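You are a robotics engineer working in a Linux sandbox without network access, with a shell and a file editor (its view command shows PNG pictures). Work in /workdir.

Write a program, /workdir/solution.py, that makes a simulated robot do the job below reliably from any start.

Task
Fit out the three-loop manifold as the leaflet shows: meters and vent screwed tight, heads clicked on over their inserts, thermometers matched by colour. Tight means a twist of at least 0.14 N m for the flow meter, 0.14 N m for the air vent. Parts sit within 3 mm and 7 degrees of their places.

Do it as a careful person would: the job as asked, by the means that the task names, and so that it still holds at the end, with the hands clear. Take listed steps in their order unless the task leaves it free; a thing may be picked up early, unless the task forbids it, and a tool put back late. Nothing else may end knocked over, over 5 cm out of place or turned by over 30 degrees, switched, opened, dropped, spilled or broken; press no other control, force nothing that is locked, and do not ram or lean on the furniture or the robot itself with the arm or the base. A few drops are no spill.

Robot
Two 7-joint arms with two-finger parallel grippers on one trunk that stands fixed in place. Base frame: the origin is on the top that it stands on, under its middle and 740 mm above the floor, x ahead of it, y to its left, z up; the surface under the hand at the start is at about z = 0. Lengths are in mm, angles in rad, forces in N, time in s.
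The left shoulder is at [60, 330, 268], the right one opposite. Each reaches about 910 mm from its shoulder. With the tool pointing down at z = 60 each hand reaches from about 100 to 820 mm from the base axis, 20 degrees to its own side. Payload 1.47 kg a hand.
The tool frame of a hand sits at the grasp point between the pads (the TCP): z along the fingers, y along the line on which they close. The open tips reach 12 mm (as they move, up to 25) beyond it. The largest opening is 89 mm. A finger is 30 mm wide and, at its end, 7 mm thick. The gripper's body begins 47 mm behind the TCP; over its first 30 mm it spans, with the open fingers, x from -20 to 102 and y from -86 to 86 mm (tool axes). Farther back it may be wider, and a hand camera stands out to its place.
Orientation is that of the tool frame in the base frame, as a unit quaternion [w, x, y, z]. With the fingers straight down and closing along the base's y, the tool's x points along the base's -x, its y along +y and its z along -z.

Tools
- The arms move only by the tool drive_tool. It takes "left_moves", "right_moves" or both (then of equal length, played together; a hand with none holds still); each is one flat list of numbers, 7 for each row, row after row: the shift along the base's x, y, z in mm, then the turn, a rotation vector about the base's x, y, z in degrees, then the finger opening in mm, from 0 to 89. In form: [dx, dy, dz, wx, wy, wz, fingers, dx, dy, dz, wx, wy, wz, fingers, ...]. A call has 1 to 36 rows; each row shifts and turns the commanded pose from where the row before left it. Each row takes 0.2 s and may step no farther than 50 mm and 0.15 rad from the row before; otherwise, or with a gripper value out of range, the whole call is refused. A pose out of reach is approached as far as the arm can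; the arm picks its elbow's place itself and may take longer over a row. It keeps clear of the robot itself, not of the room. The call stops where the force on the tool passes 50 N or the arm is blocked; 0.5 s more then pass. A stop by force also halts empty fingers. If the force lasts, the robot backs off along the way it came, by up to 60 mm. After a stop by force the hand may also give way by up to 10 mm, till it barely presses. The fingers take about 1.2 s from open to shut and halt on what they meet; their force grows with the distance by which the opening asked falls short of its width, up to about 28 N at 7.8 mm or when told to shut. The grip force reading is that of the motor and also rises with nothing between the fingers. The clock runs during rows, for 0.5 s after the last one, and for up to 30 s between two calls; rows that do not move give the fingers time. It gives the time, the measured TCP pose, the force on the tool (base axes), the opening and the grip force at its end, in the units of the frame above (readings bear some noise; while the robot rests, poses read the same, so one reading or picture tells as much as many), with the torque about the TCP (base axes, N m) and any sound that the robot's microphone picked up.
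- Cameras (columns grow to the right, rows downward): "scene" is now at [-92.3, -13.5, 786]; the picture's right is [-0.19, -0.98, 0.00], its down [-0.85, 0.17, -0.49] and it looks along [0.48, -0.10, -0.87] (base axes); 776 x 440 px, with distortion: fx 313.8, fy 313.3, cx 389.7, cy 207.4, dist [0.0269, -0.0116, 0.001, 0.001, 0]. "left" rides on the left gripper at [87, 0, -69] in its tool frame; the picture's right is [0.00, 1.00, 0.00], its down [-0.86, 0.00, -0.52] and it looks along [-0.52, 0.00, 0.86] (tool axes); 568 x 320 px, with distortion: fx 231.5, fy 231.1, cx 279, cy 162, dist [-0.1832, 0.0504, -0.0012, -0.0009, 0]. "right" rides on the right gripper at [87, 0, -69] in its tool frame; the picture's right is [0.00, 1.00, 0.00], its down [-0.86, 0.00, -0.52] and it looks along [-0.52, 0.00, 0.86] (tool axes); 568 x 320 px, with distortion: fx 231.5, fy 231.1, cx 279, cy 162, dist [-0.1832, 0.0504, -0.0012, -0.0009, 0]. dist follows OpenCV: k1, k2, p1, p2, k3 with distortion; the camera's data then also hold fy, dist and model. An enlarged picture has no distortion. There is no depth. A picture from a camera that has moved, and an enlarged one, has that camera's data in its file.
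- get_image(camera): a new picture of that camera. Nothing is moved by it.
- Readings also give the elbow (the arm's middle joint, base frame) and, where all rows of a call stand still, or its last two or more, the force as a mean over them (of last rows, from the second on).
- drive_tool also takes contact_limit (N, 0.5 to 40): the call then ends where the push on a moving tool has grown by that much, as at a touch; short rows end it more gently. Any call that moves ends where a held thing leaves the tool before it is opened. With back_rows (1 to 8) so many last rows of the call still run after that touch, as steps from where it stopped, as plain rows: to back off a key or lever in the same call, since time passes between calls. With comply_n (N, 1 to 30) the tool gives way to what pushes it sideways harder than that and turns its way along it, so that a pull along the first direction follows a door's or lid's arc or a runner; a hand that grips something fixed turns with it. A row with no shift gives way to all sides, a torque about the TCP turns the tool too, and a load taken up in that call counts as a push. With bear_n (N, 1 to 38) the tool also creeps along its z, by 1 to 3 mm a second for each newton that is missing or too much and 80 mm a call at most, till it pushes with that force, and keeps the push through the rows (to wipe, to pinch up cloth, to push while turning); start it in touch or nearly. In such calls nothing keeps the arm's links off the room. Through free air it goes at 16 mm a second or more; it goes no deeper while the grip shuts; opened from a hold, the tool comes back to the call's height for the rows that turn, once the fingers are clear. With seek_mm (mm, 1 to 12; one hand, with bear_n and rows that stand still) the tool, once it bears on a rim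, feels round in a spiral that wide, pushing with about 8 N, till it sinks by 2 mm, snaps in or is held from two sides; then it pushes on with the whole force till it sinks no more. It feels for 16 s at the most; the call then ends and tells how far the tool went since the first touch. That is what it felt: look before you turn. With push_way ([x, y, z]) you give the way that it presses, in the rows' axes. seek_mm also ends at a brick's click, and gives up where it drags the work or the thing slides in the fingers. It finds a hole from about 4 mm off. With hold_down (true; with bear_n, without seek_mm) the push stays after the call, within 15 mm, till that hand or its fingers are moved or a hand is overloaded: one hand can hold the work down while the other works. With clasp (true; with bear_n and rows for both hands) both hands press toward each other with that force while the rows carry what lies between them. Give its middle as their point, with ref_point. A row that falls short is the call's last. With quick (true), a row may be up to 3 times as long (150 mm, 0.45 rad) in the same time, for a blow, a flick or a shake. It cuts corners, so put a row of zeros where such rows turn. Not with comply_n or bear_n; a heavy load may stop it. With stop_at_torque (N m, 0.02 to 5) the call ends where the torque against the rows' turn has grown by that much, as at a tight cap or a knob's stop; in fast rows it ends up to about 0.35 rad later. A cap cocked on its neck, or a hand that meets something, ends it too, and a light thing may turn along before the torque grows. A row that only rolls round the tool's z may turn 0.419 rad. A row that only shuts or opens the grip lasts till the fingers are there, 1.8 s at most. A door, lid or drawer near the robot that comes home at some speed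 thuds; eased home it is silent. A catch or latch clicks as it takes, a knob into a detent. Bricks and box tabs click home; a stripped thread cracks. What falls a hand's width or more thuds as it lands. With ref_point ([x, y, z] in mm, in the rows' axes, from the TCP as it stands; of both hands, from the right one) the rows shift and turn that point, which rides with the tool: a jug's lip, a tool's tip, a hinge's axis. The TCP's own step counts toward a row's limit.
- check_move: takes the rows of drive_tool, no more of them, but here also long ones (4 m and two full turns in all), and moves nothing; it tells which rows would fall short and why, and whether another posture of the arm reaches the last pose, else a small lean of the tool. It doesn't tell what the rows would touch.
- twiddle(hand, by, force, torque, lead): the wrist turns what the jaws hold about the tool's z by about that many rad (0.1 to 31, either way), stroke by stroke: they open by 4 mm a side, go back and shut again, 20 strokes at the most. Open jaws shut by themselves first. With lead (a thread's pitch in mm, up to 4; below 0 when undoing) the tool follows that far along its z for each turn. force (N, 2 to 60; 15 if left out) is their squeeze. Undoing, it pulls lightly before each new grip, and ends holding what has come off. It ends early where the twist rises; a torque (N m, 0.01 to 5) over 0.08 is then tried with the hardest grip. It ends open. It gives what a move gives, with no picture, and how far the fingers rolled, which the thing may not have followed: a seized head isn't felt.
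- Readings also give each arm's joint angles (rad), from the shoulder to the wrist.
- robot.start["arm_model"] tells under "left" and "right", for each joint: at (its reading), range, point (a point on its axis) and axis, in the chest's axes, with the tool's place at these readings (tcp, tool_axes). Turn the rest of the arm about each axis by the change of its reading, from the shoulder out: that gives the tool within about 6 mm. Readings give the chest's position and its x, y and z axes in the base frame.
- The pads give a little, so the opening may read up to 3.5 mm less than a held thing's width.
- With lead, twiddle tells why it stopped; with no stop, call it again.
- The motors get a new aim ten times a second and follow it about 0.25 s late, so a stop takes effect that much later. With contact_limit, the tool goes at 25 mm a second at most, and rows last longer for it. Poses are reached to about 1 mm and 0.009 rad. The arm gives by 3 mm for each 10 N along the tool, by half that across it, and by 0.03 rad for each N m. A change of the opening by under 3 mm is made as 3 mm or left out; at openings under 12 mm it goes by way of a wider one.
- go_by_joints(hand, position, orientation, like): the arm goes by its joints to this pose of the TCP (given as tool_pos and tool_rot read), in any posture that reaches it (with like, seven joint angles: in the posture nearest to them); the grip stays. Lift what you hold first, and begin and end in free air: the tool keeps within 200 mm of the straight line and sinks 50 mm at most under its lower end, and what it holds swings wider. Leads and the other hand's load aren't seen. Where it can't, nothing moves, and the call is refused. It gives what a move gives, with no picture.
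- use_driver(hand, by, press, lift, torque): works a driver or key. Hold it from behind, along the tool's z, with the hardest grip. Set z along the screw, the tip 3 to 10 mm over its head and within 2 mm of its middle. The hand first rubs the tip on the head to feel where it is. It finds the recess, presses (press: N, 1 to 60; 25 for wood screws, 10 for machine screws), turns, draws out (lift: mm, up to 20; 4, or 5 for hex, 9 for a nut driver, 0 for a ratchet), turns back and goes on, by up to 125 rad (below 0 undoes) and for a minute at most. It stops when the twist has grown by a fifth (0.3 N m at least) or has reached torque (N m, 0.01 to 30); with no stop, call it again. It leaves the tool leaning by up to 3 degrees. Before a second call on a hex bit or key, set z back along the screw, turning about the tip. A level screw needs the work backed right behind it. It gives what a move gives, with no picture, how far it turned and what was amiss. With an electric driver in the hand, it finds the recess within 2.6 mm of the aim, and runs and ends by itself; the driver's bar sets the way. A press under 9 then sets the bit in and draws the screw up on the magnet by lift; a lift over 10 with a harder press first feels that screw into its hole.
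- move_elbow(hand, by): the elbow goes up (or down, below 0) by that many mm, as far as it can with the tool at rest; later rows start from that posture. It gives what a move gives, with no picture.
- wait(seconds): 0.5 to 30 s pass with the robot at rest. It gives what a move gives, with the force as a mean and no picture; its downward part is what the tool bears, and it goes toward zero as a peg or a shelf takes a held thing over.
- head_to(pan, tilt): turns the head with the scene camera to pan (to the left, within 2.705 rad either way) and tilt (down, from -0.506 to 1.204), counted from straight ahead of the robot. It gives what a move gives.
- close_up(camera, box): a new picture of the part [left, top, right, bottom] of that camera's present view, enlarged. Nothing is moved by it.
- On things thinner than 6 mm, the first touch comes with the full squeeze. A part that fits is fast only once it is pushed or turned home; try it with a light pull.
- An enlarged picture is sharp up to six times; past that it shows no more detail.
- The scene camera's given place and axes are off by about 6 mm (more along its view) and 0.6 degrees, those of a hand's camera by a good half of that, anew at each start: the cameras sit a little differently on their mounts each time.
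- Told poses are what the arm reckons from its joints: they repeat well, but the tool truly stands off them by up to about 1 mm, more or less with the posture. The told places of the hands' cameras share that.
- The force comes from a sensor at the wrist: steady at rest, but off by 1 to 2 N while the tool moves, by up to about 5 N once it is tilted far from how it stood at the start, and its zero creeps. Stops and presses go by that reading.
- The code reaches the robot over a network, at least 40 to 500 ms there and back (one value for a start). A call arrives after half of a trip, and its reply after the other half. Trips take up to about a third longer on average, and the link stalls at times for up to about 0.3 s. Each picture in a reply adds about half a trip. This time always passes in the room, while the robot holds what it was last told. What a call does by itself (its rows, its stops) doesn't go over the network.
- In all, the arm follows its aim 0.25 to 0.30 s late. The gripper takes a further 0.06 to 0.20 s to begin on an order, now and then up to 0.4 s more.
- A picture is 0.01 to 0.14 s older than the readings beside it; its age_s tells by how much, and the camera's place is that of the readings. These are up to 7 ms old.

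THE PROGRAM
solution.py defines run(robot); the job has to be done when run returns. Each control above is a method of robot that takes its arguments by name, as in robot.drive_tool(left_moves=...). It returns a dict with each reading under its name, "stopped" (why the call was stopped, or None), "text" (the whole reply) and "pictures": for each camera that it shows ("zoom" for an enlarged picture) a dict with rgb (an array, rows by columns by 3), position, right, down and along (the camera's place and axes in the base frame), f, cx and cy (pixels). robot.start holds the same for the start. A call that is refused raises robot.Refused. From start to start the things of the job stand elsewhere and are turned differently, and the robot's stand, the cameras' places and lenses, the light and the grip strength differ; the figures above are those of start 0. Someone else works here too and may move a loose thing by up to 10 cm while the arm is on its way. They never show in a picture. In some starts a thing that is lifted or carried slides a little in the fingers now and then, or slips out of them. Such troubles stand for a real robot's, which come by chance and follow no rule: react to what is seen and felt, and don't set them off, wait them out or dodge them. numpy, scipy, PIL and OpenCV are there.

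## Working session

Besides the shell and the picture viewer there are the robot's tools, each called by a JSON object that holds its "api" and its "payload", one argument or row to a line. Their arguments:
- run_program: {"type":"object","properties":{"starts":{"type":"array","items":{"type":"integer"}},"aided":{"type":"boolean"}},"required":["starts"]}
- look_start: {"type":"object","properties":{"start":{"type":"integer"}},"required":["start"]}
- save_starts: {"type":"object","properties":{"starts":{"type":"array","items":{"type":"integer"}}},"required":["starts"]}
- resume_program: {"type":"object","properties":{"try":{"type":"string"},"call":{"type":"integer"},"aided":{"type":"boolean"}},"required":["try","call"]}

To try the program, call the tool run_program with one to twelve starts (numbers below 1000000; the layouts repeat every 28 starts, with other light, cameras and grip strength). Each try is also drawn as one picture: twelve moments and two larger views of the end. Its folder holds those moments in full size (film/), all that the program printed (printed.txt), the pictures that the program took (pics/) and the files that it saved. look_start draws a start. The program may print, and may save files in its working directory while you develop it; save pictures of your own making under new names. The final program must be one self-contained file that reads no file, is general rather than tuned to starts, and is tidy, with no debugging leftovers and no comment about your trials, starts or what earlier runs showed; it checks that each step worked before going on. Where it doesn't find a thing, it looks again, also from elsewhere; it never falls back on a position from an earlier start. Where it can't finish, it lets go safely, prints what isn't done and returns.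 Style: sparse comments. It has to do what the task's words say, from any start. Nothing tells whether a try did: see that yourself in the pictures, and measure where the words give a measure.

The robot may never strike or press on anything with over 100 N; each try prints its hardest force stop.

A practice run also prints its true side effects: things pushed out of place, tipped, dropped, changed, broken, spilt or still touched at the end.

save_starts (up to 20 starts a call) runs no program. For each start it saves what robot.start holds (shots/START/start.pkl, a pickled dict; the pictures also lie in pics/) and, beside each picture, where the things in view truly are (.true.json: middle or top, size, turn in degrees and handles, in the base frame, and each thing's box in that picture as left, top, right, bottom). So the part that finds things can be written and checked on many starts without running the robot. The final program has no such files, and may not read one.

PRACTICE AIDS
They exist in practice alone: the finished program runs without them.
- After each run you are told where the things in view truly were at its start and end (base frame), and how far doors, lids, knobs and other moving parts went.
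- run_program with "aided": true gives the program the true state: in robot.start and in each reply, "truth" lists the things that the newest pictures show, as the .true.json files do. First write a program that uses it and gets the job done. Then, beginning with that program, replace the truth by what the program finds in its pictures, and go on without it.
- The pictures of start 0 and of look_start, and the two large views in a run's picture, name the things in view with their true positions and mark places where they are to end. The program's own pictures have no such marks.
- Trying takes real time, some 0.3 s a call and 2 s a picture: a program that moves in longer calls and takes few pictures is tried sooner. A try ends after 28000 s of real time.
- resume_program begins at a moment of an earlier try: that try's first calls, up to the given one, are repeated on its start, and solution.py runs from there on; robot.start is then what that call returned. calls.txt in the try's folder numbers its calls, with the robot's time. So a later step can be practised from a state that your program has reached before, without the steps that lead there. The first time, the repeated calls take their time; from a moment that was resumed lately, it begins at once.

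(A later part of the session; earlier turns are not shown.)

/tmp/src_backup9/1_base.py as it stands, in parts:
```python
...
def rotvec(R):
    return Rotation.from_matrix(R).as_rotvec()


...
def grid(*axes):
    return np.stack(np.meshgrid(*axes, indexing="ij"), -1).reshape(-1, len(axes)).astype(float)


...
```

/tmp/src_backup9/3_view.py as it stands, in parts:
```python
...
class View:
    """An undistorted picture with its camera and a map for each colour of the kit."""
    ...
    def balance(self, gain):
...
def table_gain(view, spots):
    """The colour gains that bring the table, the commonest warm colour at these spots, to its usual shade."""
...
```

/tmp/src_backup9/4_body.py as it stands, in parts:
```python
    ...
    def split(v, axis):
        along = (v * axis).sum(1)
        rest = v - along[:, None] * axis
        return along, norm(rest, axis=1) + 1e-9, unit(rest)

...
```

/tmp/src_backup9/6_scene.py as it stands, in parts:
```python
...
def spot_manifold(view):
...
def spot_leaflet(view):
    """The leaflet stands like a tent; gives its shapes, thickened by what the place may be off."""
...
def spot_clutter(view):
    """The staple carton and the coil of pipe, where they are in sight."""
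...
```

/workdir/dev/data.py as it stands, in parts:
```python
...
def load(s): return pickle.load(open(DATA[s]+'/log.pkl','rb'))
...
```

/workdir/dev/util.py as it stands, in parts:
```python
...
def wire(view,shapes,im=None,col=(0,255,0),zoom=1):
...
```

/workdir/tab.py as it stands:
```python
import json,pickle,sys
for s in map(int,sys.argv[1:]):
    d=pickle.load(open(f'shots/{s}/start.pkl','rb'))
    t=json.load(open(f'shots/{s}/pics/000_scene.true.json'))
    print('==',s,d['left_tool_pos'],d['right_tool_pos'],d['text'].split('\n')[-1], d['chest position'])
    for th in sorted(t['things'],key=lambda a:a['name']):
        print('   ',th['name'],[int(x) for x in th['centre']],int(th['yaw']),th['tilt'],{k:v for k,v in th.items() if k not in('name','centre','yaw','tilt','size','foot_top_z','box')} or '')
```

{"api": "run_program", "payload": {
  "starts": [100,101,102,103,104,105,106,107,108,109,110,111],
  "aided": false
}}

```text
start 100: the program ran to its end; ended at 1699 s after 810 calls; force stops 0; side effects: none; picture: runs/038_start100/film.png
truly, at the start (base frame, mm): valve insert middle [148.0, 511.0, 15.0], turned 176.0 degrees; valve insert middle [290.0, 464.0, 27.0], turned -90.0 degrees; valve insert middle [326.0, 419.0, 15.0], turned 165.0 degrees; blue thermometer middle [231.0, 611.0, 18.0], turned -139.0 degrees; red thermometer middle [323.0, 586.0, 18.0], turned 6.0 degrees; actuator head middle [402.0, -302.0, 20.0], turned -59.0 degrees; flow meter middle [162.0, -118.0, 14.0], turned -175.0 degrees; actuator head middle [288.0, -311.0, 27.0], turned -69.0 degrees; flow meter middle [223.0, -131.0, 14.0], turned 36.0 degrees; actuator head middle [113.0, -233.0, 20.0], turned -101.0 degrees; flow meter middle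 [273.0, -130.0, 14.0], turned 53.0 degrees; air vent middle [401.0, -122.0, 16.0], turned -77.0 degrees; manifold leaflet middle [523.0, 167.0, 133.0], turned -87.0 degrees; meter holder middle [323.0, -185.0, 12.0], turned -85.0 degrees
truly, at the end (base frame, mm): valve insert middle [244.0, 170.0, 80.0], turned -2.0 degrees; valve insert middle [244.0, 40.0, 80.0], turned -27.0 degrees; valve insert middle [244.0, 105.0, 80.0], turned 38.0 degrees; blue thermometer middle [244.0, 242.0, 78.0], turned -118.0 degrees; red thermometer middle [336.0, 242.0, 98.0], turned -80.0 degrees; actuator head middle [244.0, 105.0, 91.0], turned -178.0 degrees; flow meter middle [336.0, 170.0, 115.0], turned -115.0 degrees; actuator head middle [244.0, 170.0, 91.0], turned -90.0 degrees; flow meter middle [336.0, 40.0, 115.0], turned 148.0 degrees; actuator head middle [244.0, 40.0, 91.0], turned -12.0 degrees; flow meter middle [336.0, 105.0, 115.0], turned 80.0 degrees; air vent middle [336.0, -23.0, 114.0], turned -60.0 degrees
The manifold is fitted out.

start 101: the program ran to its end; ended at 2094 s after 893 calls; force stops 0; side effects: none; picture: runs/038_start101/film.png
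truly, at the start (base frame, mm): valve insert middle [287.0, 363.0, 15.0], turned 41.0 degrees; valve insert middle [409.0, 446.0, 15.0], turned 50.0 degrees; blue thermometer middle [228.0, 549.0, 20.0], turned -176.0 degrees; red thermometer middle [424.0, 542.0, 18.0], turned 57.0 degrees; actuator head middle [385.0, -338.0, 20.0], turned 155.0 degrees; flow meter middle [207.0, -143.0, 14.0], turned 80.0 degrees; actuator head middle [307.0, -423.0, 20.0], turned 94.0 degrees; flow meter middle [268.0, -190.0, 45.0], turned -79.0 degrees; actuator head middle [240.0, -315.0, 20.0], turned -69.0 degrees; flow meter middle [327.0, -179.0, 45.0], turned -79.0 degrees; air vent middle [359.0, -125.0, 28.0], turned 24.0 degrees; manifold leaflet middle [541.0, 17.0, 133.0], turned -89.0 degrees; valve holder middle [290.0, 450.0, 12.0], turned -90.0 degrees; meter holder middle [299.0, -184.0, 12.0], turned -79.0 degrees; staple carton middle [570.0, 550.0, 35.0], turned -78.0 degrees
truly, at the end (base frame, mm): valve insert middle [244.0, -10.0, 80.0], turned 176.0 degrees; valve insert middle [244.0, 120.0, 80.0], turned -110.0 degrees; blue thermometer middle [244.0, 192.0, 78.0], turned -85.0 degrees; red thermometer middle [336.0, 192.0, 98.0], turned -95.0 degrees; actuator head middle [244.0, -10.0, 91.0], turned -156.0 degrees; flow meter middle [336.0, 55.0, 115.0], turned 1.0 degrees; actuator head middle [244.0, 120.0, 91.0], turned 78.0 degrees; flow meter middle [336.0, 120.0, 115.0], turned -59.0 degrees; actuator head middle [244.0, 55.0, 91.0], turned 74.0 degrees; flow meter middle [336.0, -10.0, 115.0], turned 111.0 degrees; air vent middle [336.0, -73.0, 114.0], turned -55.0 degrees
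valve insert: it slipped out of the fingers
The manifold is fitted out.

start 102: the program ran to its end; ended at 1739 s after 806 calls; force stops 0; side effects: none; picture: runs/038_start102/film.png
truly, at the start (base frame, mm): valve insert middle [195.0, 123.0, 15.0], turned 93.0 degrees; valve insert middle [272.0, 101.0, 15.0], turned 150.0 degrees; valve insert middle [360.0, 80.0, 15.0], turned -35.0 degrees; blue thermometer middle [279.0, 332.0, 18.0], turned 61.0 degrees; red thermometer middle [409.0, 208.0, 20.0], turned 93.0 degrees; actuator head middle [335.0, -652.0, 20.0], turned -169.0 degrees; flow meter middle [123.0, -513.0, 13.0], turned -171.0 degrees; actuator head middle [394.0, -584.0, 20.0], turned -179.0 degrees; flow meter middle [243.0, -388.0, 17.0], turned -59.0 degrees; actuator head middle [177.0, -553.0, 20.0], turned -128.0 degrees; flow meter middle [328.0, -407.0, 13.0], turned -16.0 degrees; air vent middle [373.0, -397.0, 17.0], turned -160.0 degrees; manifold leaflet middle [580.0, -103.0, 133.0], turned -88.0 degrees; valve holder middle [290.0, 200.0, 12.0], turned -90.0 degrees; staple carton middle [570.0, 300.0, 35.0], turned -78.0 degrees; meter holder middle [283.0, -489.0, 12.0], turned -93.0 degrees
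truly, at the end (base frame, mm): valve insert middle [244.0, -260.0, 80.0], turned -80.0 degrees; blue thermometer middle [244.0, -58.0, 78.0], turned 136.0 degrees; red thermometer middle [336.0, -58.0, 98.0], turned -34.0 degrees; actuator head middle [244.0, -130.0, 91.0], turned 118.0 degrees; flow meter middle [336.0, -130.0, 115.0], turned 108.0 degrees; actuator head middle [244.0, -195.0, 91.0], turned -75.0 degrees; flow meter middle [336.0, -260.0, 115.0], turned -15.0 degrees; actuator head middle [244.0, -260.0, 91.0], turned 109.0 degrees; flow meter middle [336.0, -195.0, 115.0], turned 41.0 degrees; air vent middle [336.0, -323.0, 114.0], turned -48.0 degrees
The manifold is fitted out.

start 103: the program ran to its end; ended at 1786 s after 891 calls; force stops 0; side effects: none; picture: runs/038_start103/film.png
truly, at the start (base frame, mm): valve insert middle [199.0, 14.0, 15.0], turned 116.0 degrees; valve insert middle [222.0, 64.0, 15.0], turned -151.0 degrees; valve insert middle [237.0, -117.0, 27.0], turned -176.0 degrees; blue thermometer middle [127.0, 185.0, 22.0], turned -81.0 degrees; red thermometer middle [342.0, 181.0, 18.0], turned 164.0 degrees; actuator head middle [257.0, -707.0, 20.0], turned -66.0 degrees; flow meter middle [75.0, -522.0, 14.0], turned 120.0 degrees; actuator head middle [358.0, -622.0, 27.0], turned -67.0 degrees; flow meter middle [220.0, -484.0, 14.0], turned -138.0 degrees; actuator head middle [55.0, -619.0, 20.0], turned 97.0 degrees; flow meter middle [284.0, -595.0, 14.0], turned -81.0 degrees; air vent middle [333.0, -498.0, 16.0], turned -170.0 degrees; manifold leaflet middle [505.0, -143.0, 133.0], turned -94.0 degrees; meter holder middle [260.0, -545.0, 12.0], turned -90.0 degrees
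truly, at the end (base frame, mm): valve insert middle [194.0, -310.0, 80.0], turned 11.0 degrees; blue thermometer middle [194.0, -108.0, 78.0], turned -53.0 degrees; red thermometer middle [286.0, -108.0, 98.0], turned -1.0 degrees; actuator head middle [194.0, -181.0, 92.0], turned 135.0 degrees; flow meter middle [286.0, -310.0, 115.0], turned 111.0 degrees; actuator head middle [194.0, -310.0, 91.0], turned -37.0 degrees; flow meter middle [286.0, -180.0, 115.0], turned 26.0 degrees; actuator head middle [194.0, -245.0, 91.0], turned 63.0 degrees; flow meter middle [286.0, -245.0, 115.0], turned -44.0 degrees; air vent middle [286.0, -373.0, 114.0], turned -101.0 degrees; meter holder middle [260.0, -545.0, 12.0], turned -90.0 degrees
flow meter: the fingers shut to 0 mm, not on the part as planned
The manifold is fitted out.

start 104: the program ran to its end; ended at 1848 s after 856 calls; force stops 0; side effects: none; picture: runs/038_start104/film.png
truly, at the start (base frame, mm): valve insert middle [128.0, 41.0, 15.0], turned 13.0 degrees; valve insert middle [208.0, -2.0, 15.0], turned 28.0 degrees; valve insert middle [294.0, -6.0, 15.0], turned -43.0 degrees; blue thermometer middle [247.0, 149.0, 22.0], turned -89.0 degrees; red thermometer middle [327.0, 151.0, 22.0], turned -89.0 degrees; actuator head middle [356.0, -634.0, 20.0], turned 9.0 degrees; flow meter middle [100.0, -497.0, 14.0], turned -45.0 degrees; actuator head middle [271.0, -662.0, 20.0], turned 146.0 degrees; flow meter middle [257.0, -487.0, 13.0], turned -18.0 degrees; actuator head middle [47.0, -612.0, 20.0], turned 83.0 degrees; flow meter middle [316.0, -476.0, 14.0], turned -46.0 degrees; air vent middle [351.0, -545.0, 44.0], turned -90.0 degrees; manifold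 leaflet middle [497.0, -228.0, 133.0], turned -95.0 degrees; valve holder middle [297.0, 120.0, 12.0], turned -89.0 degrees; staple carton middle [520.0, 250.0, 35.0], turned -78.0 degrees; meter holder middle [260.0, -545.0, 12.0], turned -90.0 degrees
truly, at the end (base frame, mm): blue thermometer middle [194.0, -108.0, 78.0], turned -131.0 degrees; red thermometer middle [286.0, -108.0, 98.0], turned 146.0 degrees; actuator head middle [194.0, -310.0, 91.0], turned 12.0 degrees; flow meter middle [286.0, -180.0, 115.0], turned 102.0 degrees; actuator head middle [194.0, -180.0, 91.0], turned 135.0 degrees; flow meter middle [286.0, -310.0, 115.0], turned -68.0 degrees; actuator head middle [194.0, -245.0, 91.0], turned 87.0 degrees; flow meter middle [286.0, -245.0, 115.0], turned -96.0 degrees; air vent middle [286.0, -373.0, 114.0], turned 52.0 degrees
The manifold is fitted out.

start 105: the program ran to its end; ended at 2274 s after 1042 calls; force stops 0; side effects: none; picture: runs/038_start105/film.png
truly, at the start (base frame, mm): valve insert middle [159.0, 156.0, 15.0], turned 2.0 degrees; valve insert middle [314.0, 156.0, 27.0], turned -100.0 degrees; valve insert middle [438.0, 163.0, 11.0], turned -99.0 degrees; blue thermometer middle [34.0, 157.0, 18.0], turned -139.0 degrees; red thermometer middle [251.0, 337.0, 18.0], turned -155.0 degrees; actuator head middle [411.0, -590.0, 27.0], turned -101.0 degrees; flow meter middle [184.0, -435.0, 13.0], turned 0.0 degrees; actuator head middle [305.0, -563.0, 27.0], turned -85.0 degrees; flow meter middle [233.0, -445.0, 13.0], turned 144.0 degrees; actuator head middle [177.0, -612.0, 20.0], turned -55.0 degrees; flow meter middle [321.0, -392.0, 17.0], turned -122.0 degrees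; air vent middle [393.0, -424.0, 16.0], turned -145.0 degrees; manifold leaflet middle [595.0, -47.0, 133.0], turned -75.0 degrees; valve holder middle [321.0, 191.0, 12.0], turned -100.0 degrees
truly, at the end (base frame, mm): valve insert middle [244.0, -260.0, 80.0], turned 126.0 degrees; valve insert middle [244.0, -195.0, 80.0], turned 131.0 degrees; blue thermometer middle [244.0, -58.0, 78.0], turned 136.0 degrees; red thermometer middle [336.0, -58.0, 98.0], turned -101.0 degrees; actuator head middle [244.0, -130.0, 91.0], turned 5.0 degrees; flow meter middle [336.0, -130.0, 115.0], turned -9.0 degrees; actuator head middle [244.0, -195.0, 91.0], turned 149.0 degrees; flow meter middle [336.0, -260.0, 115.0], turned -28.0 degrees; actuator head middle [244.0, -260.0, 91.0], turned 24.0 degrees; flow meter middle [336.0, -195.0, 115.0], turned -8.0 degrees; air vent middle [336.0, -323.0, 114.0], turned 3.0 degrees
flow meter: it is not in its port
flow meter: the right arm has no free way
actuator head: it slipped out of the fingers
blue thermometer: the right arm has no free way
The manifold is fitted out.

start 106: the program ran to its end; ended at 1870 s after 803 calls; force stops 0; side effects: none; picture: runs/038_start106/film.png
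truly, at the start (base frame, mm): valve insert middle [368.0, 478.0, 27.0], turned -83.0 degrees; valve insert middle [316.0, 395.0, 15.0], turned 151.0 degrees; red thermometer middle [390.0, 547.0, 22.0], turned -83.0 degrees; actuator head middle [401.0, -277.0, 20.0], turned -78.0 degrees; flow meter middle [234.0, -94.0, 14.0], turned 93.0 degrees; actuator head middle [300.0, -270.0, 20.0], turned -18.0 degrees; flow meter middle [254.0, -190.0, 45.0], turned -91.0 degrees; actuator head middle [188.0, -300.0, 20.0], turned -52.0 degrees; flow meter middle [309.0, -116.0, 14.0], turned -27.0 degrees; air vent middle [360.0, -100.0, 16.0], turned 172.0 degrees; manifold leaflet middle [564.0, 134.0, 133.0], turned -81.0 degrees; valve holder middle [364.0, 514.0, 12.0], turned -83.0 degrees; staple carton middle [570.0, 600.0, 35.0], turned -78.0 degrees; meter holder middle [286.0, -190.0, 12.0], turned -91.0 degrees; pipe coil middle [590.0, -300.0, 24.0], turned -90.0 degrees
truly, at the end (base frame, mm): valve insert middle [244.0, 40.0, 80.0], turned 154.0 degrees; valve insert middle [244.0, 105.0, 80.0], turned -39.0 degrees; blue thermometer middle [244.0, 242.0, 78.0], turned -6.0 degrees; red thermometer middle [336.0, 242.0, 98.0], turned -178.0 degrees; actuator head middle [244.0, 105.0, 91.0], turned -179.0 degrees; flow meter middle [336.0, 40.0, 115.0], turned -10.0 degrees; actuator head middle [244.0, 40.0, 91.0], turned -15.0 degrees; flow meter middle [336.0, 105.0, 115.0], turned 125.0 degrees; actuator head middle [244.0, 170.0, 91.0], turned -165.0 degrees; flow meter middle [336.0, 170.0, 115.0], turned -104.0 degrees; air vent middle [336.0, -23.0, 114.0], turned -30.0 degrees
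The manifold is fitted out.

start 107: the program ran to its end; ended at 1972 s after 874 calls; force stops 0; side effects: none; picture: runs/038_start107/film.png
truly, at the start (base frame, mm): valve insert middle [304.0, 428.0, 15.0], turned 89.0 degrees; valve insert middle [404.0, 503.0, 15.0], turned 66.0 degrees; blue thermometer middle [263.0, 590.0, 20.0], turned -3.0 degrees; red thermometer middle [385.0, 632.0, 18.0], turned -92.0 degrees; actuator head middle [322.0, -262.0, 27.0], turned -96.0 degrees; flow meter middle [140.0, -237.0, 14.0], turned -168.0 degrees; actuator head middle [341.0, -356.0, 20.0], turned 23.0 degrees; flow meter middle [239.0, -189.0, 14.0], turned 82.0 degrees; actuator head middle [248.0, -362.0, 20.0], turned -109.0 degrees; flow meter middle [314.0, -99.0, 14.0], turned 85.0 degrees; air vent middle [382.0, -88.0, 29.0], turned 125.0 degrees; manifold leaflet middle [606.0, 173.0, 133.0], turned -81.0 degrees; staple carton middle [570.0, 600.0, 35.0], turned -78.0 degrees; meter holder middle [280.0, -147.0, 12.0], turned -86.0 degrees; valve holder middle [290.0, 500.0, 12.0], turned -90.0 degrees; pipe coil middle [590.0, -300.0, 24.0], turned -90.0 degrees
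truly, at the end (base frame, mm): valve insert middle [244.0, 170.0, 80.0], turned 6.0 degrees; blue thermometer middle [244.0, 242.0, 78.0], turned -120.0 degrees; red thermometer middle [336.0, 242.0, 98.0], turned 34.0 degrees; actuator head middle [244.0, 40.0, 91.0], turned 19.0 degrees; flow meter middle [336.0, 170.0, 115.0], turned -62.0 degrees; actuator head middle [244.0, 105.0, 91.0], turned -180.0 degrees; flow meter middle [336.0, 105.0, 115.0], turned -14.0 degrees; actuator head middle [244.0, 170.0, 91.0], turned -9.0 degrees; flow meter middle [336.0, 40.0, 115.0], turned 119.0 degrees; air vent middle [336.0, -23.0, 114.0], turned -63.0 degrees
flow meter: the right hand did not get up: stopped in row 6 (right hand): the held thing left the tool
flow meter: the left arm cannot come down at [  39. -155.   35.]
actuator head: the right hand did not get up: stopped in row 8 (right hand): the held thing left the tool
The manifold is fitted out.

start 108: the program ran to its end; ended at 2380 s after 990 calls; force stops 0; side effects: none; picture: runs/038_start108/film.png
truly, at the start (base frame, mm): valve insert middle [223.0, 412.0, 15.0], turned -177.0 degrees; valve insert middle [290.0, 464.0, 27.0], turned -90.0 degrees; valve insert middle [403.0, 513.0, 15.0], turned -71.0 degrees; blue thermometer middle [117.0, 556.0, 18.0], turned -100.0 degrees; red thermometer middle [254.0, 632.0, 18.0], turned 78.0 degrees; actuator head middle [380.0, -275.0, 20.0], turned 100.0 degrees; flow meter middle [172.0, -104.0, 13.0], turned -21.0 degrees; actuator head middle [292.0, -296.0, 20.0], turned 0.0 degrees; flow meter middle [269.0, -180.0, 13.0], turned -134.0 degrees; actuator head middle [172.0, -338.0, 20.0], turned -63.0 degrees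; flow meter middle [303.0, -131.0, 45.0], turned -80.0 degrees; air vent middle [348.0, -73.0, 28.0], turned 87.0 degrees; pipe coil middle [590.0, -300.0, 24.0], turned -90.0 degrees; valve holder middle [290.0, 500.0, 12.0], turned -90.0 degrees; meter holder middle [275.0, -136.0, 12.0], turned -80.0 degrees
truly, at the end (base frame, mm): valve insert middle [244.0, 40.0, 80.0], turned -72.0 degrees; valve insert middle [244.0, 105.0, 80.0], turned 61.0 degrees; valve insert middle [244.0, 170.0, 80.0], turned -121.0 degrees; blue thermometer middle [244.0, 242.0, 78.0], turned -120.0 degrees; red thermometer middle [336.0, 242.0, 98.0], turned -147.0 degrees; actuator head middle [244.0, 170.0, 91.0], turned 15.0 degrees; flow meter middle [336.0, 170.0, 115.0], turned -26.0 degrees; actuator head middle [244.0, 105.0, 91.0], turned 88.0 degrees; flow meter middle [336.0, 40.0, 115.0], turned -50.0 degrees; actuator head middle [244.0, 40.0, 91.0], turned 71.0 degrees; flow meter middle [336.0, 105.0, 115.0], turned 28.0 degrees; air vent middle [336.0, -23.0, 114.0], turned 48.0 degrees
valve insert: it slipped out of the fingers
The manifold is fitted out.

start 109: the program ran to its end; ended at 3979 s after 2045 calls; force stops 0; side effects: ufh pipe coil was pushed out of place; picture: runs/038_start109/film.png
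truly, at the start (base frame, mm): valve insert middle [142.0, 439.0, 15.0], turned -73.0 degrees; valve insert middle [261.0, 372.0, 15.0], turned 90.0 degrees; valve insert middle [324.0, 360.0, 15.0], turned -102.0 degrees; blue thermometer middle [156.0, 596.0, 18.0], turned 52.0 degrees; red thermometer middle [323.0, 550.0, 22.0], turned -65.0 degrees; actuator head middle [398.0, -269.0, 20.0], turned -139.0 degrees; flow meter middle [252.0, -89.0, 14.0], turned -90.0 degrees; actuator head middle [311.0, -310.0, 20.0], turned 93.0 degrees; flow meter middle [317.0, -110.0, 14.0], turned -21.0 degrees; actuator head middle [82.0, -209.0, 20.0], turned -12.0 degrees; flow meter middle [324.0, -185.0, 45.0], turned -93.0 degrees; air vent middle [363.0, -103.0, 16.0], turned -118.0 degrees; manifold leaflet middle [604.0, 64.0, 133.0], turned -94.0 degrees; meter holder middle [296.0, -184.0, 12.0], turned -93.0 degrees; pipe coil middle [590.0, -300.0, 24.0], turned -90.0 degrees; valve holder middle [309.0, 510.0, 12.0], turned -65.0 degrees
truly, at the end (base frame, mm): valve insert middle [244.0, 170.0, 80.0], turned -130.0 degrees; valve insert middle [244.0, 105.0, 80.0], turned 53.0 degrees; valve insert middle [244.0, 40.0, 80.0], turned 7.0 degrees; blue thermometer middle [156.0, 596.0, 18.0], turned 52.0 degrees; red thermometer middle [323.0, 550.0, 22.0], turned -65.0 degrees; actuator head middle [398.0, -269.0, 20.0], turned -139.0 degrees; flow meter middle [336.0, 105.0, 115.0], turned -56.0 degrees; actuator head middle [244.0, 105.0, 91.0], turned 140.0 degrees; flow meter middle [336.0, 170.0, 115.0], turned 8.0 degrees; actuator head middle [244.0, 170.0, 91.0], turned 30.0 degrees; flow meter middle [336.0, 40.0, 115.0], turned -171.0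 degrees; air vent middle [336.0, -23.0, 114.0], turned -94.0 degrees
actuator head: the right arm cannot come down at [ 116. -217.   33.]
actuator head: no actuator head is to be found
actuator head: no actuator head is to be found
actuator head: no actuator head is to be found
actuator head: no actuator head is to be found
actuator head: no actuator head is to be found
Stopped: the actuator head could not be fitted
Not done: actuator head, red thermometer, blue thermometer

start 110: the program ran to its end; ended at 1685 s after 825 calls; force stops 1, the hardest at 50 N; side effects: none; picture: runs/038_start110/film.png
truly, at the start (base frame, mm): valve insert middle [142.0, 63.0, 15.0], turned 120.0 degrees; valve insert middle [230.0, 69.0, 15.0], turned 92.0 degrees; valve insert middle [342.0, 99.0, 15.0], turned 142.0 degrees; blue thermometer middle [89.0, 182.0, 18.0], turned -113.0 degrees; red thermometer middle [380.0, 225.0, 18.0], turned 126.0 degrees; actuator head middle [341.0, -651.0, 20.0], turned 9.0 degrees; flow meter middle [94.0, -535.0, 14.0], turned 89.0 degrees; actuator head middle [190.0, -660.0, 20.0], turned 167.0 degrees; flow meter middle [241.0, -463.0, 14.0], turned -162.0 degrees; actuator head middle [11.0, -612.0, 20.0], turned 17.0 degrees; flow meter middle [324.0, -595.0, 14.0], turned -75.0 degrees; air vent middle [355.0, -498.0, 16.0], turned -173.0 degrees; manifold leaflet middle [573.0, -164.0, 133.0], turned -97.0 degrees; staple carton middle [520.0, 250.0, 35.0], turned -78.0 degrees; meter holder middle [260.0, -545.0, 12.0], turned -90.0 degrees; valve holder middle [240.0, 150.0, 12.0], turned -90.0 degrees
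truly, at the end (base frame, mm): valve insert middle [195.0, -310.0, 80.0], turned -109.0 degrees; blue thermometer middle [194.0, -108.0, 78.0], turned 110.0 degrees; red thermometer middle [286.0, -108.0, 98.0], turned -124.0 degrees; actuator head middle [194.0, -310.0, 91.0], turned 75.0 degrees; flow meter middle [286.0, -180.0, 115.0], turned -8.0 degrees; actuator head middle [194.0, -180.0, 91.0], turned 120.0 degrees; flow meter middle [286.0, -245.0, 115.0], turned 6.0 degrees; actuator head middle [194.0, -245.0, 91.0], turned 102.0 degrees; flow meter middle [286.0, -310.0, 115.0], turned 13.0 degrees; air vent middle [286.0, -373.0, 114.0], turned -52.0 degrees
valve insert: the fingers shut to 0 mm, not on the part as planned
The manifold is fitted out.

start 111: the program ran to its end; ended at 1976 s after 875 calls; force stops 1, the hardest at 50 N; side effects: none; picture: runs/038_start111/film.png
truly, at the start (base frame, mm): valve insert middle [334.0, 80.0, 27.0], turned -89.0 degrees; valve insert middle [394.0, 81.0, 27.0], turned -89.0 degrees; valve insert middle [396.0, 210.0, 15.0], turned 158.0 degrees; blue thermometer middle [180.0, 183.0, 18.0], turned -156.0 degrees; red thermometer middle [367.0, 356.0, 18.0], turned -170.0 degrees; actuator head middle [411.0, -591.0, 20.0], turned 63.0 degrees; flow meter middle [176.0, -546.0, 14.0], turned -119.0 degrees; actuator head middle [326.0, -566.0, 20.0], turned 133.0 degrees; flow meter middle [297.0, -414.0, 14.0], turned 15.0 degrees; actuator head middle [176.0, -653.0, 20.0], turned 80.0 degrees; flow meter middle [377.0, -415.0, 14.0], turned 164.0 degrees; air vent middle [453.0, -411.0, 16.0], turned -137.0 degrees; meter holder middle [310.0, -495.0, 12.0],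 turned -90.0 degrees; valve holder middle [394.0, 117.0, 12.0], turned -89.0 degrees; manifold leaflet middle [624.0, -222.0, 133.0], turned -91.0 degrees
truly, at the end (base frame, mm): valve insert middle [244.0, -195.0, 80.0], turned 101.0 degrees; valve insert middle [244.0, -130.0, 80.0], turned -134.0 degrees; valve insert middle [244.0, -260.0, 80.0], turned -178.0 degrees; blue thermometer middle [244.0, -58.0, 78.0], turned -77.0 degrees; red thermometer middle [336.0, -58.0, 98.0], turned 66.0 degrees; actuator head middle [244.0, -260.0, 91.0], turned -19.0 degrees; flow meter middle [336.0, -260.0, 115.0], turned -101.0 degrees; actuator head middle [244.0, -195.0, 91.0], turned -65.0 degrees; flow meter middle [336.0, -195.0, 115.0], turned -30.0 degrees; actuator head middle [244.0, -130.0, 91.0], turned 119.0 degrees; flow meter middle [336.0, -130.0, 115.0], turned 20.0 degrees; air vent middle [336.0, -323.0, 114.0], turned -32.0 degrees
actuator head: the fingers shut to 0 mm, not on the part as planned
The manifold is fitted out.
```

```bash
cd /workdir && md5sum solution.py && ls runs/038_start109 && ls runs/038_start109/pics | wc -l && ls runs/038_start109/pics | head -60 | tr '\n' ' ' && head -30 runs/038_start109/calls.txt | cut -c1-200
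```

```text
5fc7adc2830a94260d166a7b67eea930  solution.py
calls.txt
film
film.png
pics
printed.txt
solution.py
730
000_left.json 000_left.png 000_right.json 000_right.png 000_scene.json 000_scene.png 013_zoom.json 013_zoom.png 020_zoom.json 020_zoom.png 025_zoom.json 025_zoom.png 030_zoom.json 030_zoom.png 035_zoom.json 035_zoom.png 039_zoom.json 039_zoom.png 043_zoom.json 043_zoom.png 048_zoom.json 048_zoom.png 054_zoom.json 054_zoom.png 066_zoom.json 066_zoom.png 069_zoom.json 069_zoom.png 074_zoom.json 074_zoom.png 078_zoom.json 078_zoom.png 081_zoom.json 081_zoom.png 085_zoom.json 085_zoom.png 088_zoom.json 088_zoom.png 092_zoom.json 092_zoom.png 095_zoom.json 095_zoom.png 098_zoom.json 098_zoom.png 1009_zoom.json 1009_zoom.png 1012_zoom.json 1012_zoom.png 1023_zoom.json 1023_zoom.png 1027_zoom.json 1027_zoom.png 1030_zoom.json 1030_zoom.png 1033_zoom.json 1033_zoom.png 1036_zoom.json 1036_zoom.png 1040_zoom.json 1040_zoom.png 1 0.2 s check_move
2 3.7 s drive_tool
3 4.1 s check_move
4 6.0 s drive_tool
5 10.7 s drive_tool
6 12.1 s go_by_joints
7 16.7 s drive_tool
8 18.2 s go_by_joints
9 19.7 s head_to
10 20.1 s close_up
11 23.7 s check_move
12 28.5 s drive_tool
13 32.9 s drive_tool
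14 34.6 s go_by_joints
15 34.9 s close_up
16 35.4 s check_move
17 38.7 s drive_tool
18 40.1 s go_by_joints
19 40.4 s close_up
20 41.0 s check_move
21 44.6 s drive_tool
22 46.2 s go_by_joints
23 46.5 s close_up
24 47.1 s check_move
25 50.3 s drive_tool
26 51.8 s go_by_joints
27 52.2 s close_up
28 52.7 s check_move
29 55.4 s drive_tool
30 55.8 s close_up
```

View /workdir/runs/038_start109/film.png

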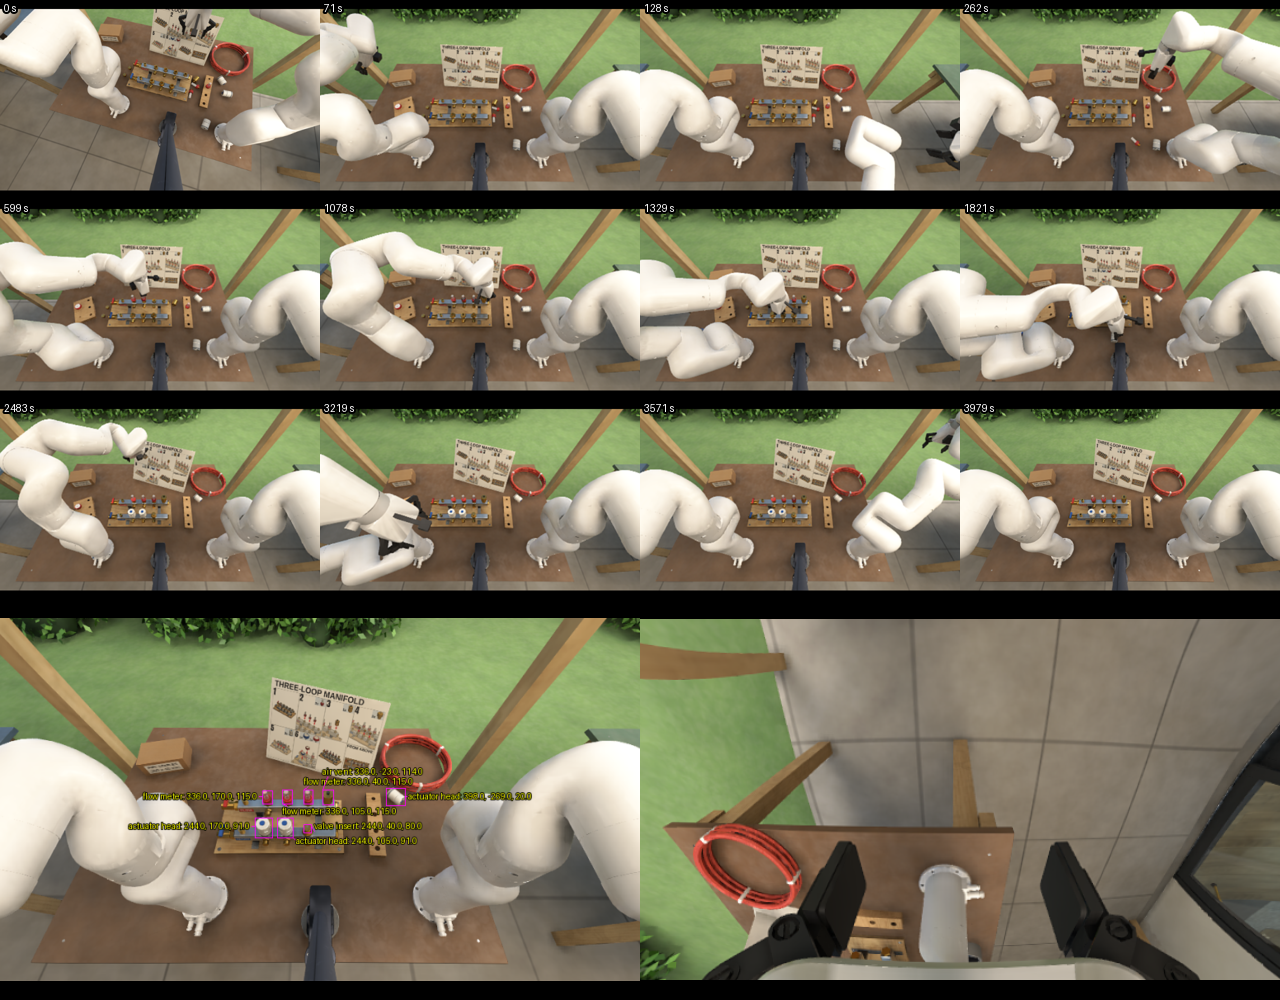

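```bash
cd /workdir && cat dev/logs.py dev/util.py && ls runs/038_start109/pics/*.png | xargs -n1 basename | sort -n | head -24 | tr '\n' ' '; echo; cat runs/038_start109/pics/013_zoom.json; echo; ls runs/038_start109/film; cat runs/038_start109/printed.txt
```

```text
import sys; sys.path.insert(0,'/workdir/dev')
from util import *
exec(load_src('9'))
KINDS=(METER, VENT, INSERT, HEAD, RED_DIAL, BLUE_DIAL); NAMES={k.name:k for k in KINDS}
def mkview(d):
    p,R=d['told']; v=View(dict(position=p,right=R[:,0],down=R[:,1],along=R[:,2],f=d['f'],cx=d['centre'][0],cy=d['centre'][1],rgb=cv2.imdecode(d['jpg'],1)),d['camera'],d['gain'],np.zeros(6),[Shape(*s) for s in d['blinds']])
    v.eye,v.R,v.truth=d['eye'],d['R'],d['truth']; return v
def dump(run,name):
    return pickle.load(open(glob.glob(f'/workdir/runs/{run}/dump/{name}*.pkl')[0],'rb'))
def mkpart(t): return Part(NAMES[t[0]],*t[1:])
class FakeRobot:
    def __init__(s,state): s.start=state
def mkfitter(d):
    f=Fitter(FakeRobot(d['state'])); b=f.bench
    b.manifold,b.clutter,b.holders=([Shape(*s) for s in d[k]] for k in ('manifold','clutter','holders'))
    b.parts=[mkpart(t) for t in d['parts']]; b.overview=mkview(d['overview'])
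    b.ports=[Port(NAMES[n],m,p and mkpart(p),done) for n,m,p,done in d['ports']]
    ys=[s.centre[1] for s in b.holders+b.manifold+TRUNK]+[p.middle[1] for p in b.parts]; b.span=d.get('span') or (min(ys)+40,max(ys)-40)
    return f,min(b.parts,key=lambda p:norm(p.p-d['part'][1]))
import glob,pickle,sys,time,os
def load_src(upto='9'):
    return ''.join(open(f).read() for f in sorted(glob.glob('/workdir/src/*.py')) if os.path.basename(f)[0]<=upto)
def draw(view,items,zoom=1):
    import cv2,numpy as np
    im=np.clip(view.image*1.2,0,255).astype('u1')[:,:,::-1].copy()
    if zoom!=1: im=cv2.resize(im,None,fx=zoom,fy=zoom,interpolation=cv2.INTER_CUBIC)
    for body,p,R,*col in items:
        pts=body.outline((view.eye-p)@R,0.8*max(1,2/view.scale(p)/zoom))[0]
        for u,v in (view.project(p+pts@R.T)+.5)*zoom-.5:
            if abs(u)<5000 and abs(v)<5000: cv2.circle(im,(int(round(u)),int(round(v))),0,col[0] if col else (0,255,0),-1)
    return im
def tile(ims,cols,out='/tmp/m.png'):
    import cv2,numpy as np
    h=max(i.shape[0] for i in ims);w=max(i.shape[1] for i in ims)
    M=np.zeros(((len(ims)+cols-1)//cols*h,cols*w,3),'u1')
    for k,i in enumerate(ims): M[k//cols*h:k//cols*h+i.shape[0],k%cols*w:k%cols*w+i.shape[1]]=i
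    cv2.imwrite(out,M)
def wire(view,shapes,im=None,col=(0,255,0),zoom=1):
    import cv2,numpy as np,itertools
    if im is None:
        im=np.clip(view.image*1.2,0,255).astype('u1')[:,:,::-1].copy()
        if zoom!=1: im=cv2.resize(im,None,fx=zoom,fy=zoom,interpolation=cv2.INTER_CUBIC)
    def line(P):
        if ((P-view.eye)@view.R[:,2]).min()<10: return
        cv2.polylines(im,[(((view.project(P)+.5)*zoom-.5)*16).astype(np.int32)],False,col,1,cv2.LINE_AA,4)
    for s in shapes:
        if s.is_round:
            a=np.linspace(0,6.29,32)
            for z in(-1,1): line(s.centre+(np.stack([np.cos(a),np.sin(a),0*a+z],1)*s.half)@s.R.T)
        else:
            C=list(itertools.product((-1,1),repeat=3))
            for a,b in itertools.combinations(C,2):
                if sum(i!=j for i,j in zip(a,b))==1: line(s.centre+(np.array([a,b])*s.half)@s.R.T)
    return im
000_left.png 000_right.png 000_scene.png 013_zoom.png 020_zoom.png 025_zoom.png 030_zoom.png 035_zoom.png 039_zoom.png 043_zoom.png 048_zoom.png 054_zoom.png 066_zoom.png 069_zoom.png 074_zoom.png 078_zoom.png 081_zoom.png 085_zoom.png 088_zoom.png 092_zoom.png 095_zoom.png 098_zoom.png 104_zoom.png 109_zoom.png 
{"position": [-85.9, 0.0, 791.2], "right": [0.0006, -1.0, 0.0], "down": [-0.8308, -0.0005, -0.5565], "along": [0.5565, 0.0003, -0.8308], "f": 307.6, "cx": 391.4, "cy": 209.2, "age_s": 0.018}
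00_0s.png
01_71s.png
02_128s.png
03_262s.png
04_599s.png
05_1078s.png
06_1329s.png
07_1821s.png
08_2483s.png
09_3219s.png
10_3571s.png
11_3979s.png
actuator head: the right arm cannot come down at [ 116. -217.   33.]
actuator head: no actuator head is to be found
actuator head: no actuator head is to be found
actuator head: no actuator head is to be found
actuator head: no actuator head is to be found
actuator head: no actuator head is to be found
Stopped: the actuator head could not be fitted
Not done: actuator head, red thermometer, blue thermometer
```

```bash
cd /workdir && cat dev/harness.py; python3 tab.py 25
```

```text
# ---- dev harness
import pickle as _pk, time as _tm, traceback as _tb, os as _os
_LOG = open('log.txt', 'w'); _S = dict(truth=[], pic=0, n=0, link=None); _os.makedirs('dump', exist_ok=True)
def L(*a):
    t = _S['link'].state['t'] if _S['link'] else 0
    print(f"{t:6.1f} #{_S['n']}", *a, file=_LOG, flush=True)
def _r(v, d=1): return np.round(np.asarray(v, float), d).tolist()
def _sh(s): return (s.centre, s.R, s.half, s.is_round)
def _vw(v): return dict(camera=v.camera, told=v.told, f=v.f, centre=v.centre, jpg=cv2.imencode('.png', v.raw)[1], eye=v.eye, R=v.R, gain=v.gain_, blinds=[_sh(s) for s in v.blinds], truth=v.truth_)
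def _pt(p): return (p.kind.name, p.p, p.axis, p.score, p.at_rest, p.sightings)
def _dump(tag, **k):
    name = f"{tag}_{_S['n']}_{len(_os.listdir('dump'))}"; _pk.dump(k, open(f'dump/{name}.pkl', 'wb')); return name
def _true(name, c, truth=None):
    T = [t for t in (truth or _S['truth']) if t['name'] == name]
    if not T: return 'T?'
    t = min(T, key=lambda t: norm(np.subtract(t['centre'], c)))
    return f"err {_r(c - np.array(t['centre']))} Ttilt {t['tilt']}"
def _ps(p, truth=None): return f"{p.kind.name} {_r(p.middle, 0)} tilt {np.degrees(angle_of(p.axis, Z)):.0f} sc {p.score:.2f} n{p.sightings} rest{int(p.at_rest)} {_true(p.kind.name, p.middle, truth)}"
_call = Link.call
def _c(self, name, **k):
    _S['link'] = self
    q0 = k.get('like') and self.state[k['hand'] + '_joint angles']; t0 = self.state['t']
    try: r = _call(self, name, **k)
    except Trouble as e: L('  REFUSED', k.get('hand'), str(e)[-45:], 'from', q0 and _r(q0, 3), 'to', q0 and _r(k['like'], 3)); raise
    if q0:
        q1 = r[k['hand'] + '_joint angles']; odd = np.abs(np.subtract(q1, k['like'])).max() > 0.6
        if odd or r['stopped']: L('    go_by', 'ODD' * int(odd), k['hand'][0], r[k['hand'] + '_tool_pos'], 'from', _r(q0, 3), 'to', _r(k['like'], 3), _r(q1, 2) if odd else '', f"dt {r['t'] - t0:.1f} dq {np.abs(np.subtract(q1, q0)).max():.1f}", r['stopped'] or '')
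    _S['n'] += 1
    if r.get('truth') and r.get('pictures'): _S['truth'] = r['truth']
    h = k.get('hand') or ('left' if 'left_moves' in k else 'right' if 'right_moves' in k else None)
    ex = [l[:110] for l in r['text'].split('\n') if l.startswith(('stopped', 'heard', 'fingers rolled', 'strokes')) or 'went since' in l]
    if name == 'check_move':
        if 'every row' not in r['text']: L('  check', r['text'][:300])
    elif h and not q0 and (ex or not _S.get('quiet')):
        mv = k.get(h + '_moves'); d = _r(np.reshape(mv, (-1, 7)).sum(0)[:6]) if mv else ''
        L('   ', name[:5], h[0], d, {a: b for a, b in k.items() if a not in ('hand', 'position', 'orientation', 'like') and 'moves' not in a} or '', '->', r[h + '_tool_pos'], 'gap', r[h + '_finger_gap'], 'F', r[h + '_ft_force'], ex or '')
    return r
Link.call = _c
_bal = View.balance
def _b(self, gain): self.gain_ = np.array(gain); self.truth_ = getattr(self, 'truth_', _S['truth']); _bal(self, gain)
View.balance = _b
_fp = find_parts
def find_parts(views, known, supports, near=None):
    t0 = _tm.process_time(); out = _fp(views, known, supports, near); truth = [t for v in views for t in v.truth_]
    L('FIND', len(views), near and _r(near[0], 0), f'{_tm.process_time() - t0:.1f}s', _dump('find', views=[_vw(v) for v in views], known=[_sh(s) for s in known], supports=[_sh(s) for s in supports], near=near, out=[_pt(p) for p in out]))
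    for p in out: L('      ', _ps(p, truth))
    return out
_fh = find_holder
def find_holder(half, views, known, before=None):
    s, h = _fh(half, views, known, before); L('HOLDER', _r(half), f'{s:.2f}', _r(h.centre), f'{np.degrees(rotvec(h.R)[2]):.0f}', _true('valve holder' if half[0] > 50 else 'meter holder', h.centre, [t for v in views for t in v.truth_])); return s, h
_fm = fit_manifold
def fit_manifold(views, p, R):
    o = _fm(views, p, R); L('MANIFOLD', len(views), _r(p), _r(o[0]), _r(np.degrees(rotvec(o[1])[2])), {h: _r(m * (1, 1, 1, 57, 57, 57), 2) for h, m in o[2].items()}); return o
_fo = fit_hold
def fit_hold(hold, view, p, R):
    global fit_edges
    fe = fit_edges; fits = []
    def spy(*a, **k): f = fe(*a, **k); fits.append(f); return f
    fit_edges = spy
    try: new = _fo(hold, view, p, R)
    finally: fit_edges = fe
    m = lambda h: h.part_at(p, R)[0] + h.part_at(p, R)[1][:, 2] * h.kind.body.length / 2
    L('HOLD', hold.kind.name, 'sup', _r([f.support for f in fits], 2), 'dfoot', _r(new.part_at(p, R)[0] - hold.part_at(p, R)[0]), 'dang', _r(np.degrees(angle_of(new.R[2], hold.R[2]))), 'before', _true(hold.kind.name, m(hold)), 'after', _true(hold.kind.name, m(new)), 'tilt', _r(np.degrees(angle_of(new.part_at(p, R)[1][:, 2], Z))),
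      _dump('hold', view=_vw(view), p=p, R=R, hold=(hold.kind.name, hold.p, hold.R, hold.width), new=(new.p, new.R)))
    return new
def _wrap(cls, name, show):
    f = getattr(cls, name)
    def g(self, *a, **k):
        L(name.upper(), show(self, *a, **k))
        try: out = f(self, *a, **k)
        except Trouble as e: L('!!', name, e); raise
        if isinstance(out, float): L('  =', name, round(out, 1))
        return out
    setattr(cls, name, g)
_tl = lambda R: f"tilt {np.degrees(np.arccos(np.clip(-R[2, 2], -1, 1))):.0f}"
_wrap(Fitter, 'take', lambda s, part, g: f"{_ps(part)} arm {g.arm.hand} cost {g.cost:.1f} w {g.hold.width} firm {g.hold.is_firm} open {g.opening} at {_r(g.stand.p)} {_tl(g.stand.R)} set {_r(g.setting.p)} {_tl(g.setting.R)}")
_wrap(Fitter, 'fetch', lambda s, port, n: f"{port.kind.name} {n}")
_wrap(Fitter, 'set_in', lambda s, arm, port, st: _r(port.mouth))
_wrap(Fitter, 'put_down', lambda s, *a: '')
_wrap(Fitter, 'unblock', lambda s, *a: '')
_wrap(Fitter, 'let_go', lambda s, arm: f"foot {_r(s.held_part(arm).p)}")
_wrap(Fitter, 'enter', lambda s, arm, port: _r(port.mouth))
_wrap(Arm, 'hover', lambda s, st: f"{s.hand} {_r(st.p, 0)} {_tl(st.R)}")
_wrap(Fitter, 'fasten', lambda s, port: port.kind.name)
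_wrap(Fitter, 'feel', lambda s, arm, port, t: _tl(arm.pose[1]))
_wrap(Fitter, 'recover', lambda s: '')
_wrap(Bench, 'search', lambda s, kind: kind.name)
_pr = Arm.press
def _p(self, force, depth):
    _S['quiet'] = True; tr = []; dr = self.drive; p0, f0 = self.pose[0], self.force
    def spy(*a, **k): r = dr(*a, **k); tr.append((self.pose[0] - p0, self.force - f0, self.gap)); return r
    self.drive = spy
    try: out = _pr(self, force, depth)
    finally: del self.drive; _S['quiet'] = False
    if tr: L('PRESS', self.hand[0], force, _r(depth), 'snap' * out, 'Fz', [int(f[2]) for _, f, _ in tr], 'lat', _r(max(norm(f[:2]) for _, f, _ in tr)), 'drift', _r(max(norm(p[:2]) for p, _, _ in tr)), 'sunk', _r(-tr[-1][0][2]), 'gap', tr[-1][2])
    return out
Arm.press = _p
_bg = best_grasp
def best_grasp(planners, part, holds, **k):
    import sys
    who = sys._getframe(1).f_code.co_name
    if who == 'cost': return _bg(planners, part, holds, **k)
    t0 = _tm.process_time(); g = _bg(planners, part, holds, **k); b = _S['bench']
    L('PLAN', who, part.kind.name, len(holds), f'cost {g.cost:.1f} {_tm.process_time() - t0:.1f}s', _dump('plan', part=_pt(part), parts=[_pt(p) for p in b.parts], ports=[(p.kind.name, p.mouth, p.part and _pt(p.part), p.is_done) for p in b.ports], manifold=[_sh(s) for s in b.manifold], clutter=[_sh(s) for s in b.clutter], holders=[_sh(s) for s in b.holders], overview=_vw(b.overview), span=b.span, state={k: v for k, v in b.link.state.items() if k.startswith(('left_', 'right_'))}) if g.cost > 4 else '')
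    return g
_fo0 = Fitter.fit_out
def _fo1(self): _S['bench'] = self.bench; _fo0(self)
Fitter.fit_out = _fo1
_wrap(Fitter, 'slide', lambda s, part, g: f"{_ps(part)} arm {g.arm.hand} cost {g.cost:.1f} at {_r(g.stand.p)} {_tl(g.stand.R)} set {_r(g.setting.p)}")
_wrap(Arm, 'step_along', lambda s, r: _r(s.joints, 2))
_fw = Arm.follow
def _f(self, a, b):
    ok = _fw(self, a, b)
    if not ok: L('    STRAY', self.hand[0], _r(b, 2), _r(self.joints, 2), _r(self.pose[0] - link_frames(self.hand, b)[7][0]), _r(rotvec(self.pose[1] @ link_frames(self.hand, b)[7][1].T), 3))
    return ok
Arm.follow = _f
_tr = Arm.travel
def _t(self, goal):
    t0 = _S['link'].state['t'] if _S['link'] else 0; _S['quiet'] = True
    try: _tr(self, goal)
    except Trouble as e: L('!! travel', self.hand, e, 'from', _r(self.joints, 3), 'to', _r(goal, 3), _r(link_frames(self.hand, goal)[7][0], 0)); raise
    finally: _S['quiet'] = False
    d = np.abs(self.joints - goal).max()
    L('    TRAVEL', 'ODD' * int(d > .4), self.hand[0], _r(self.pose[0], 0), f"dev {d:.2f} dt {_S['link'].state['t'] - t0:.1f}", *((_r(goal, 2), _r(self.joints, 2)) if d > .2 else ()))
Arm.travel = _t
_rf = refine
def refine(part, views, blinds):
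    out = _rf(part, views, blinds)
    import sys
    if sys._getframe(1).f_code.co_name != 'identify':
        L('LAST', _ps(out), 'shift', _r(out.middle - part.middle), _dump('last', views=[_vw(v) for v in views], part=_pt(part), out=_pt(out), blinds=[_sh(s) for s in blinds]))
    return out
_run = run
def run(robot):
    t0 = _tm.time()
    try: _run(robot)
    except Exception: L(_tb.format_exc()); print(_tb.format_exc()[-900:])
    b = _S.get('bench')
    if b and b.ports:
        _S['link'].call('get_image', camera='scene'); bad = []
        for port in b.ports:
            c = port.foot(port.kind.seat) + Z * port.kind.body.length / 2
            T = [t for t in _S['truth'] if t['name'] == port.kind.name and norm(c - t['centre']) < 30]
            L('END', port.kind.name, [(_r(t['centre'] - c), t['tilt']) for t in T])
            if T and (norm(T[0]['centre'] - c) > 2 or T[0]['tilt'] > 3): bad.append((port.kind.name, _r(T[0]['centre'] - c), T[0]['tilt']))
        if bad: print('OFF', bad)
    print(f"sim {_S['link'].state['t']:.0f} real {_tm.time() - t0:.0f} cpu {_tm.process_time():.0f}")
== 25 [68.3, 730.5, 285.2] [462.7, 8.0, 334.5] head pan, tilt: [0.344, 1.143] [0.1, 0.1, 268.0]
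    actuator head [398, -269, 20] -139 90 
    actuator head [312, -310, 20] 93 90 
    actuator head [82, -209, 20] -12 90 
    air vent [363, -103, 16] -118 90 
    blue thermometer [156, 596, 18] 52 0 
    flow meter [252, -89, 14] -90 90 
    flow meter [317, -110, 14] -20 90 
    flow meter [324, -185, 45] -93 0 
    manifold leaflet [604, 64, 133] -94 0 
    meter holder [296, -183, 12] -93 0 
    red thermometer [323, 550, 22] -65 0 
    valve holder [308, 510, 12] -65 0 
    valve insert [142, 439, 15] -72 0 
    valve insert [261, 372, 15] 90 0 
    valve insert [324, 360, 15] -102 0 
```

```bash
cd /workdir && cat > dev/over.py <<'EOF'
import sys,json; exec(open('/workdir/dev/logs.py').read())
def picture(path):
    d=json.load(open(path[:-4]+'.json')); d['rgb']=cv2.imread(path)[:,:,::-1].copy(); return d
def overview(run):
    pics=sorted(glob.glob(f'/workdir/runs/{run}/pics/*_zoom.png'),key=lambda f:int(os.path.basename(f).split('_')[0]))
    v=View(picture(pics[0]),'scene',np.ones(3),np.zeros(6))
    v.balance(table_gain(v, grid(np.arange(60, 450, 15), np.arange(-450, 450, 15), [0])))
    return v
if __name__=='__main__':
    v=overview(sys.argv[1]); print(v.size)
    p,R,s=spot_manifold(v); print(p,s)
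    lf=spot_leaflet(v); cl=spot_clutter(v)
    print('leaflet',lf[2].centre,np.degrees(rotvec(lf[2].R)[2]))
    for s in cl: print(s.centre.round(),s.half.round())
    im=wire(v,lf+cl,zoom=2); cv2.imwrite('/tmp/m.png',im[:600,300:1300])
EOF
python3 dev/over.py 038_start109
```

```text
[776. 443.]
[286. 108.   0.] 4.026356
leaflet [ 434.  -426.     2.5] 11.140563307303763
[548. -62.  37.] [67. 92. 37.]
[ 692. -252.   25.] [27. 27. 46.]
[ 657. -206.   25.] [27. 27. 46.]
[ 604. -184.   25.] [27. 27. 46.]
[ 548. -192.   25.] [27. 27. 46.]
[ 502. -227.   25.] [27. 27. 46.]
[ 480. -280.   25.] [27. 27. 46.]
[ 488. -336.   25.] [27. 27. 46.]
[ 523. -382.   25.] [27. 27. 46.]
[ 576. -404.   25.] [27. 27. 46.]
[ 632. -396.   25.] [27. 27. 46.]
[ 678. -361.   25.] [27. 27. 46.]
[ 700. -308.   25.] [27. 27. 46.]
```

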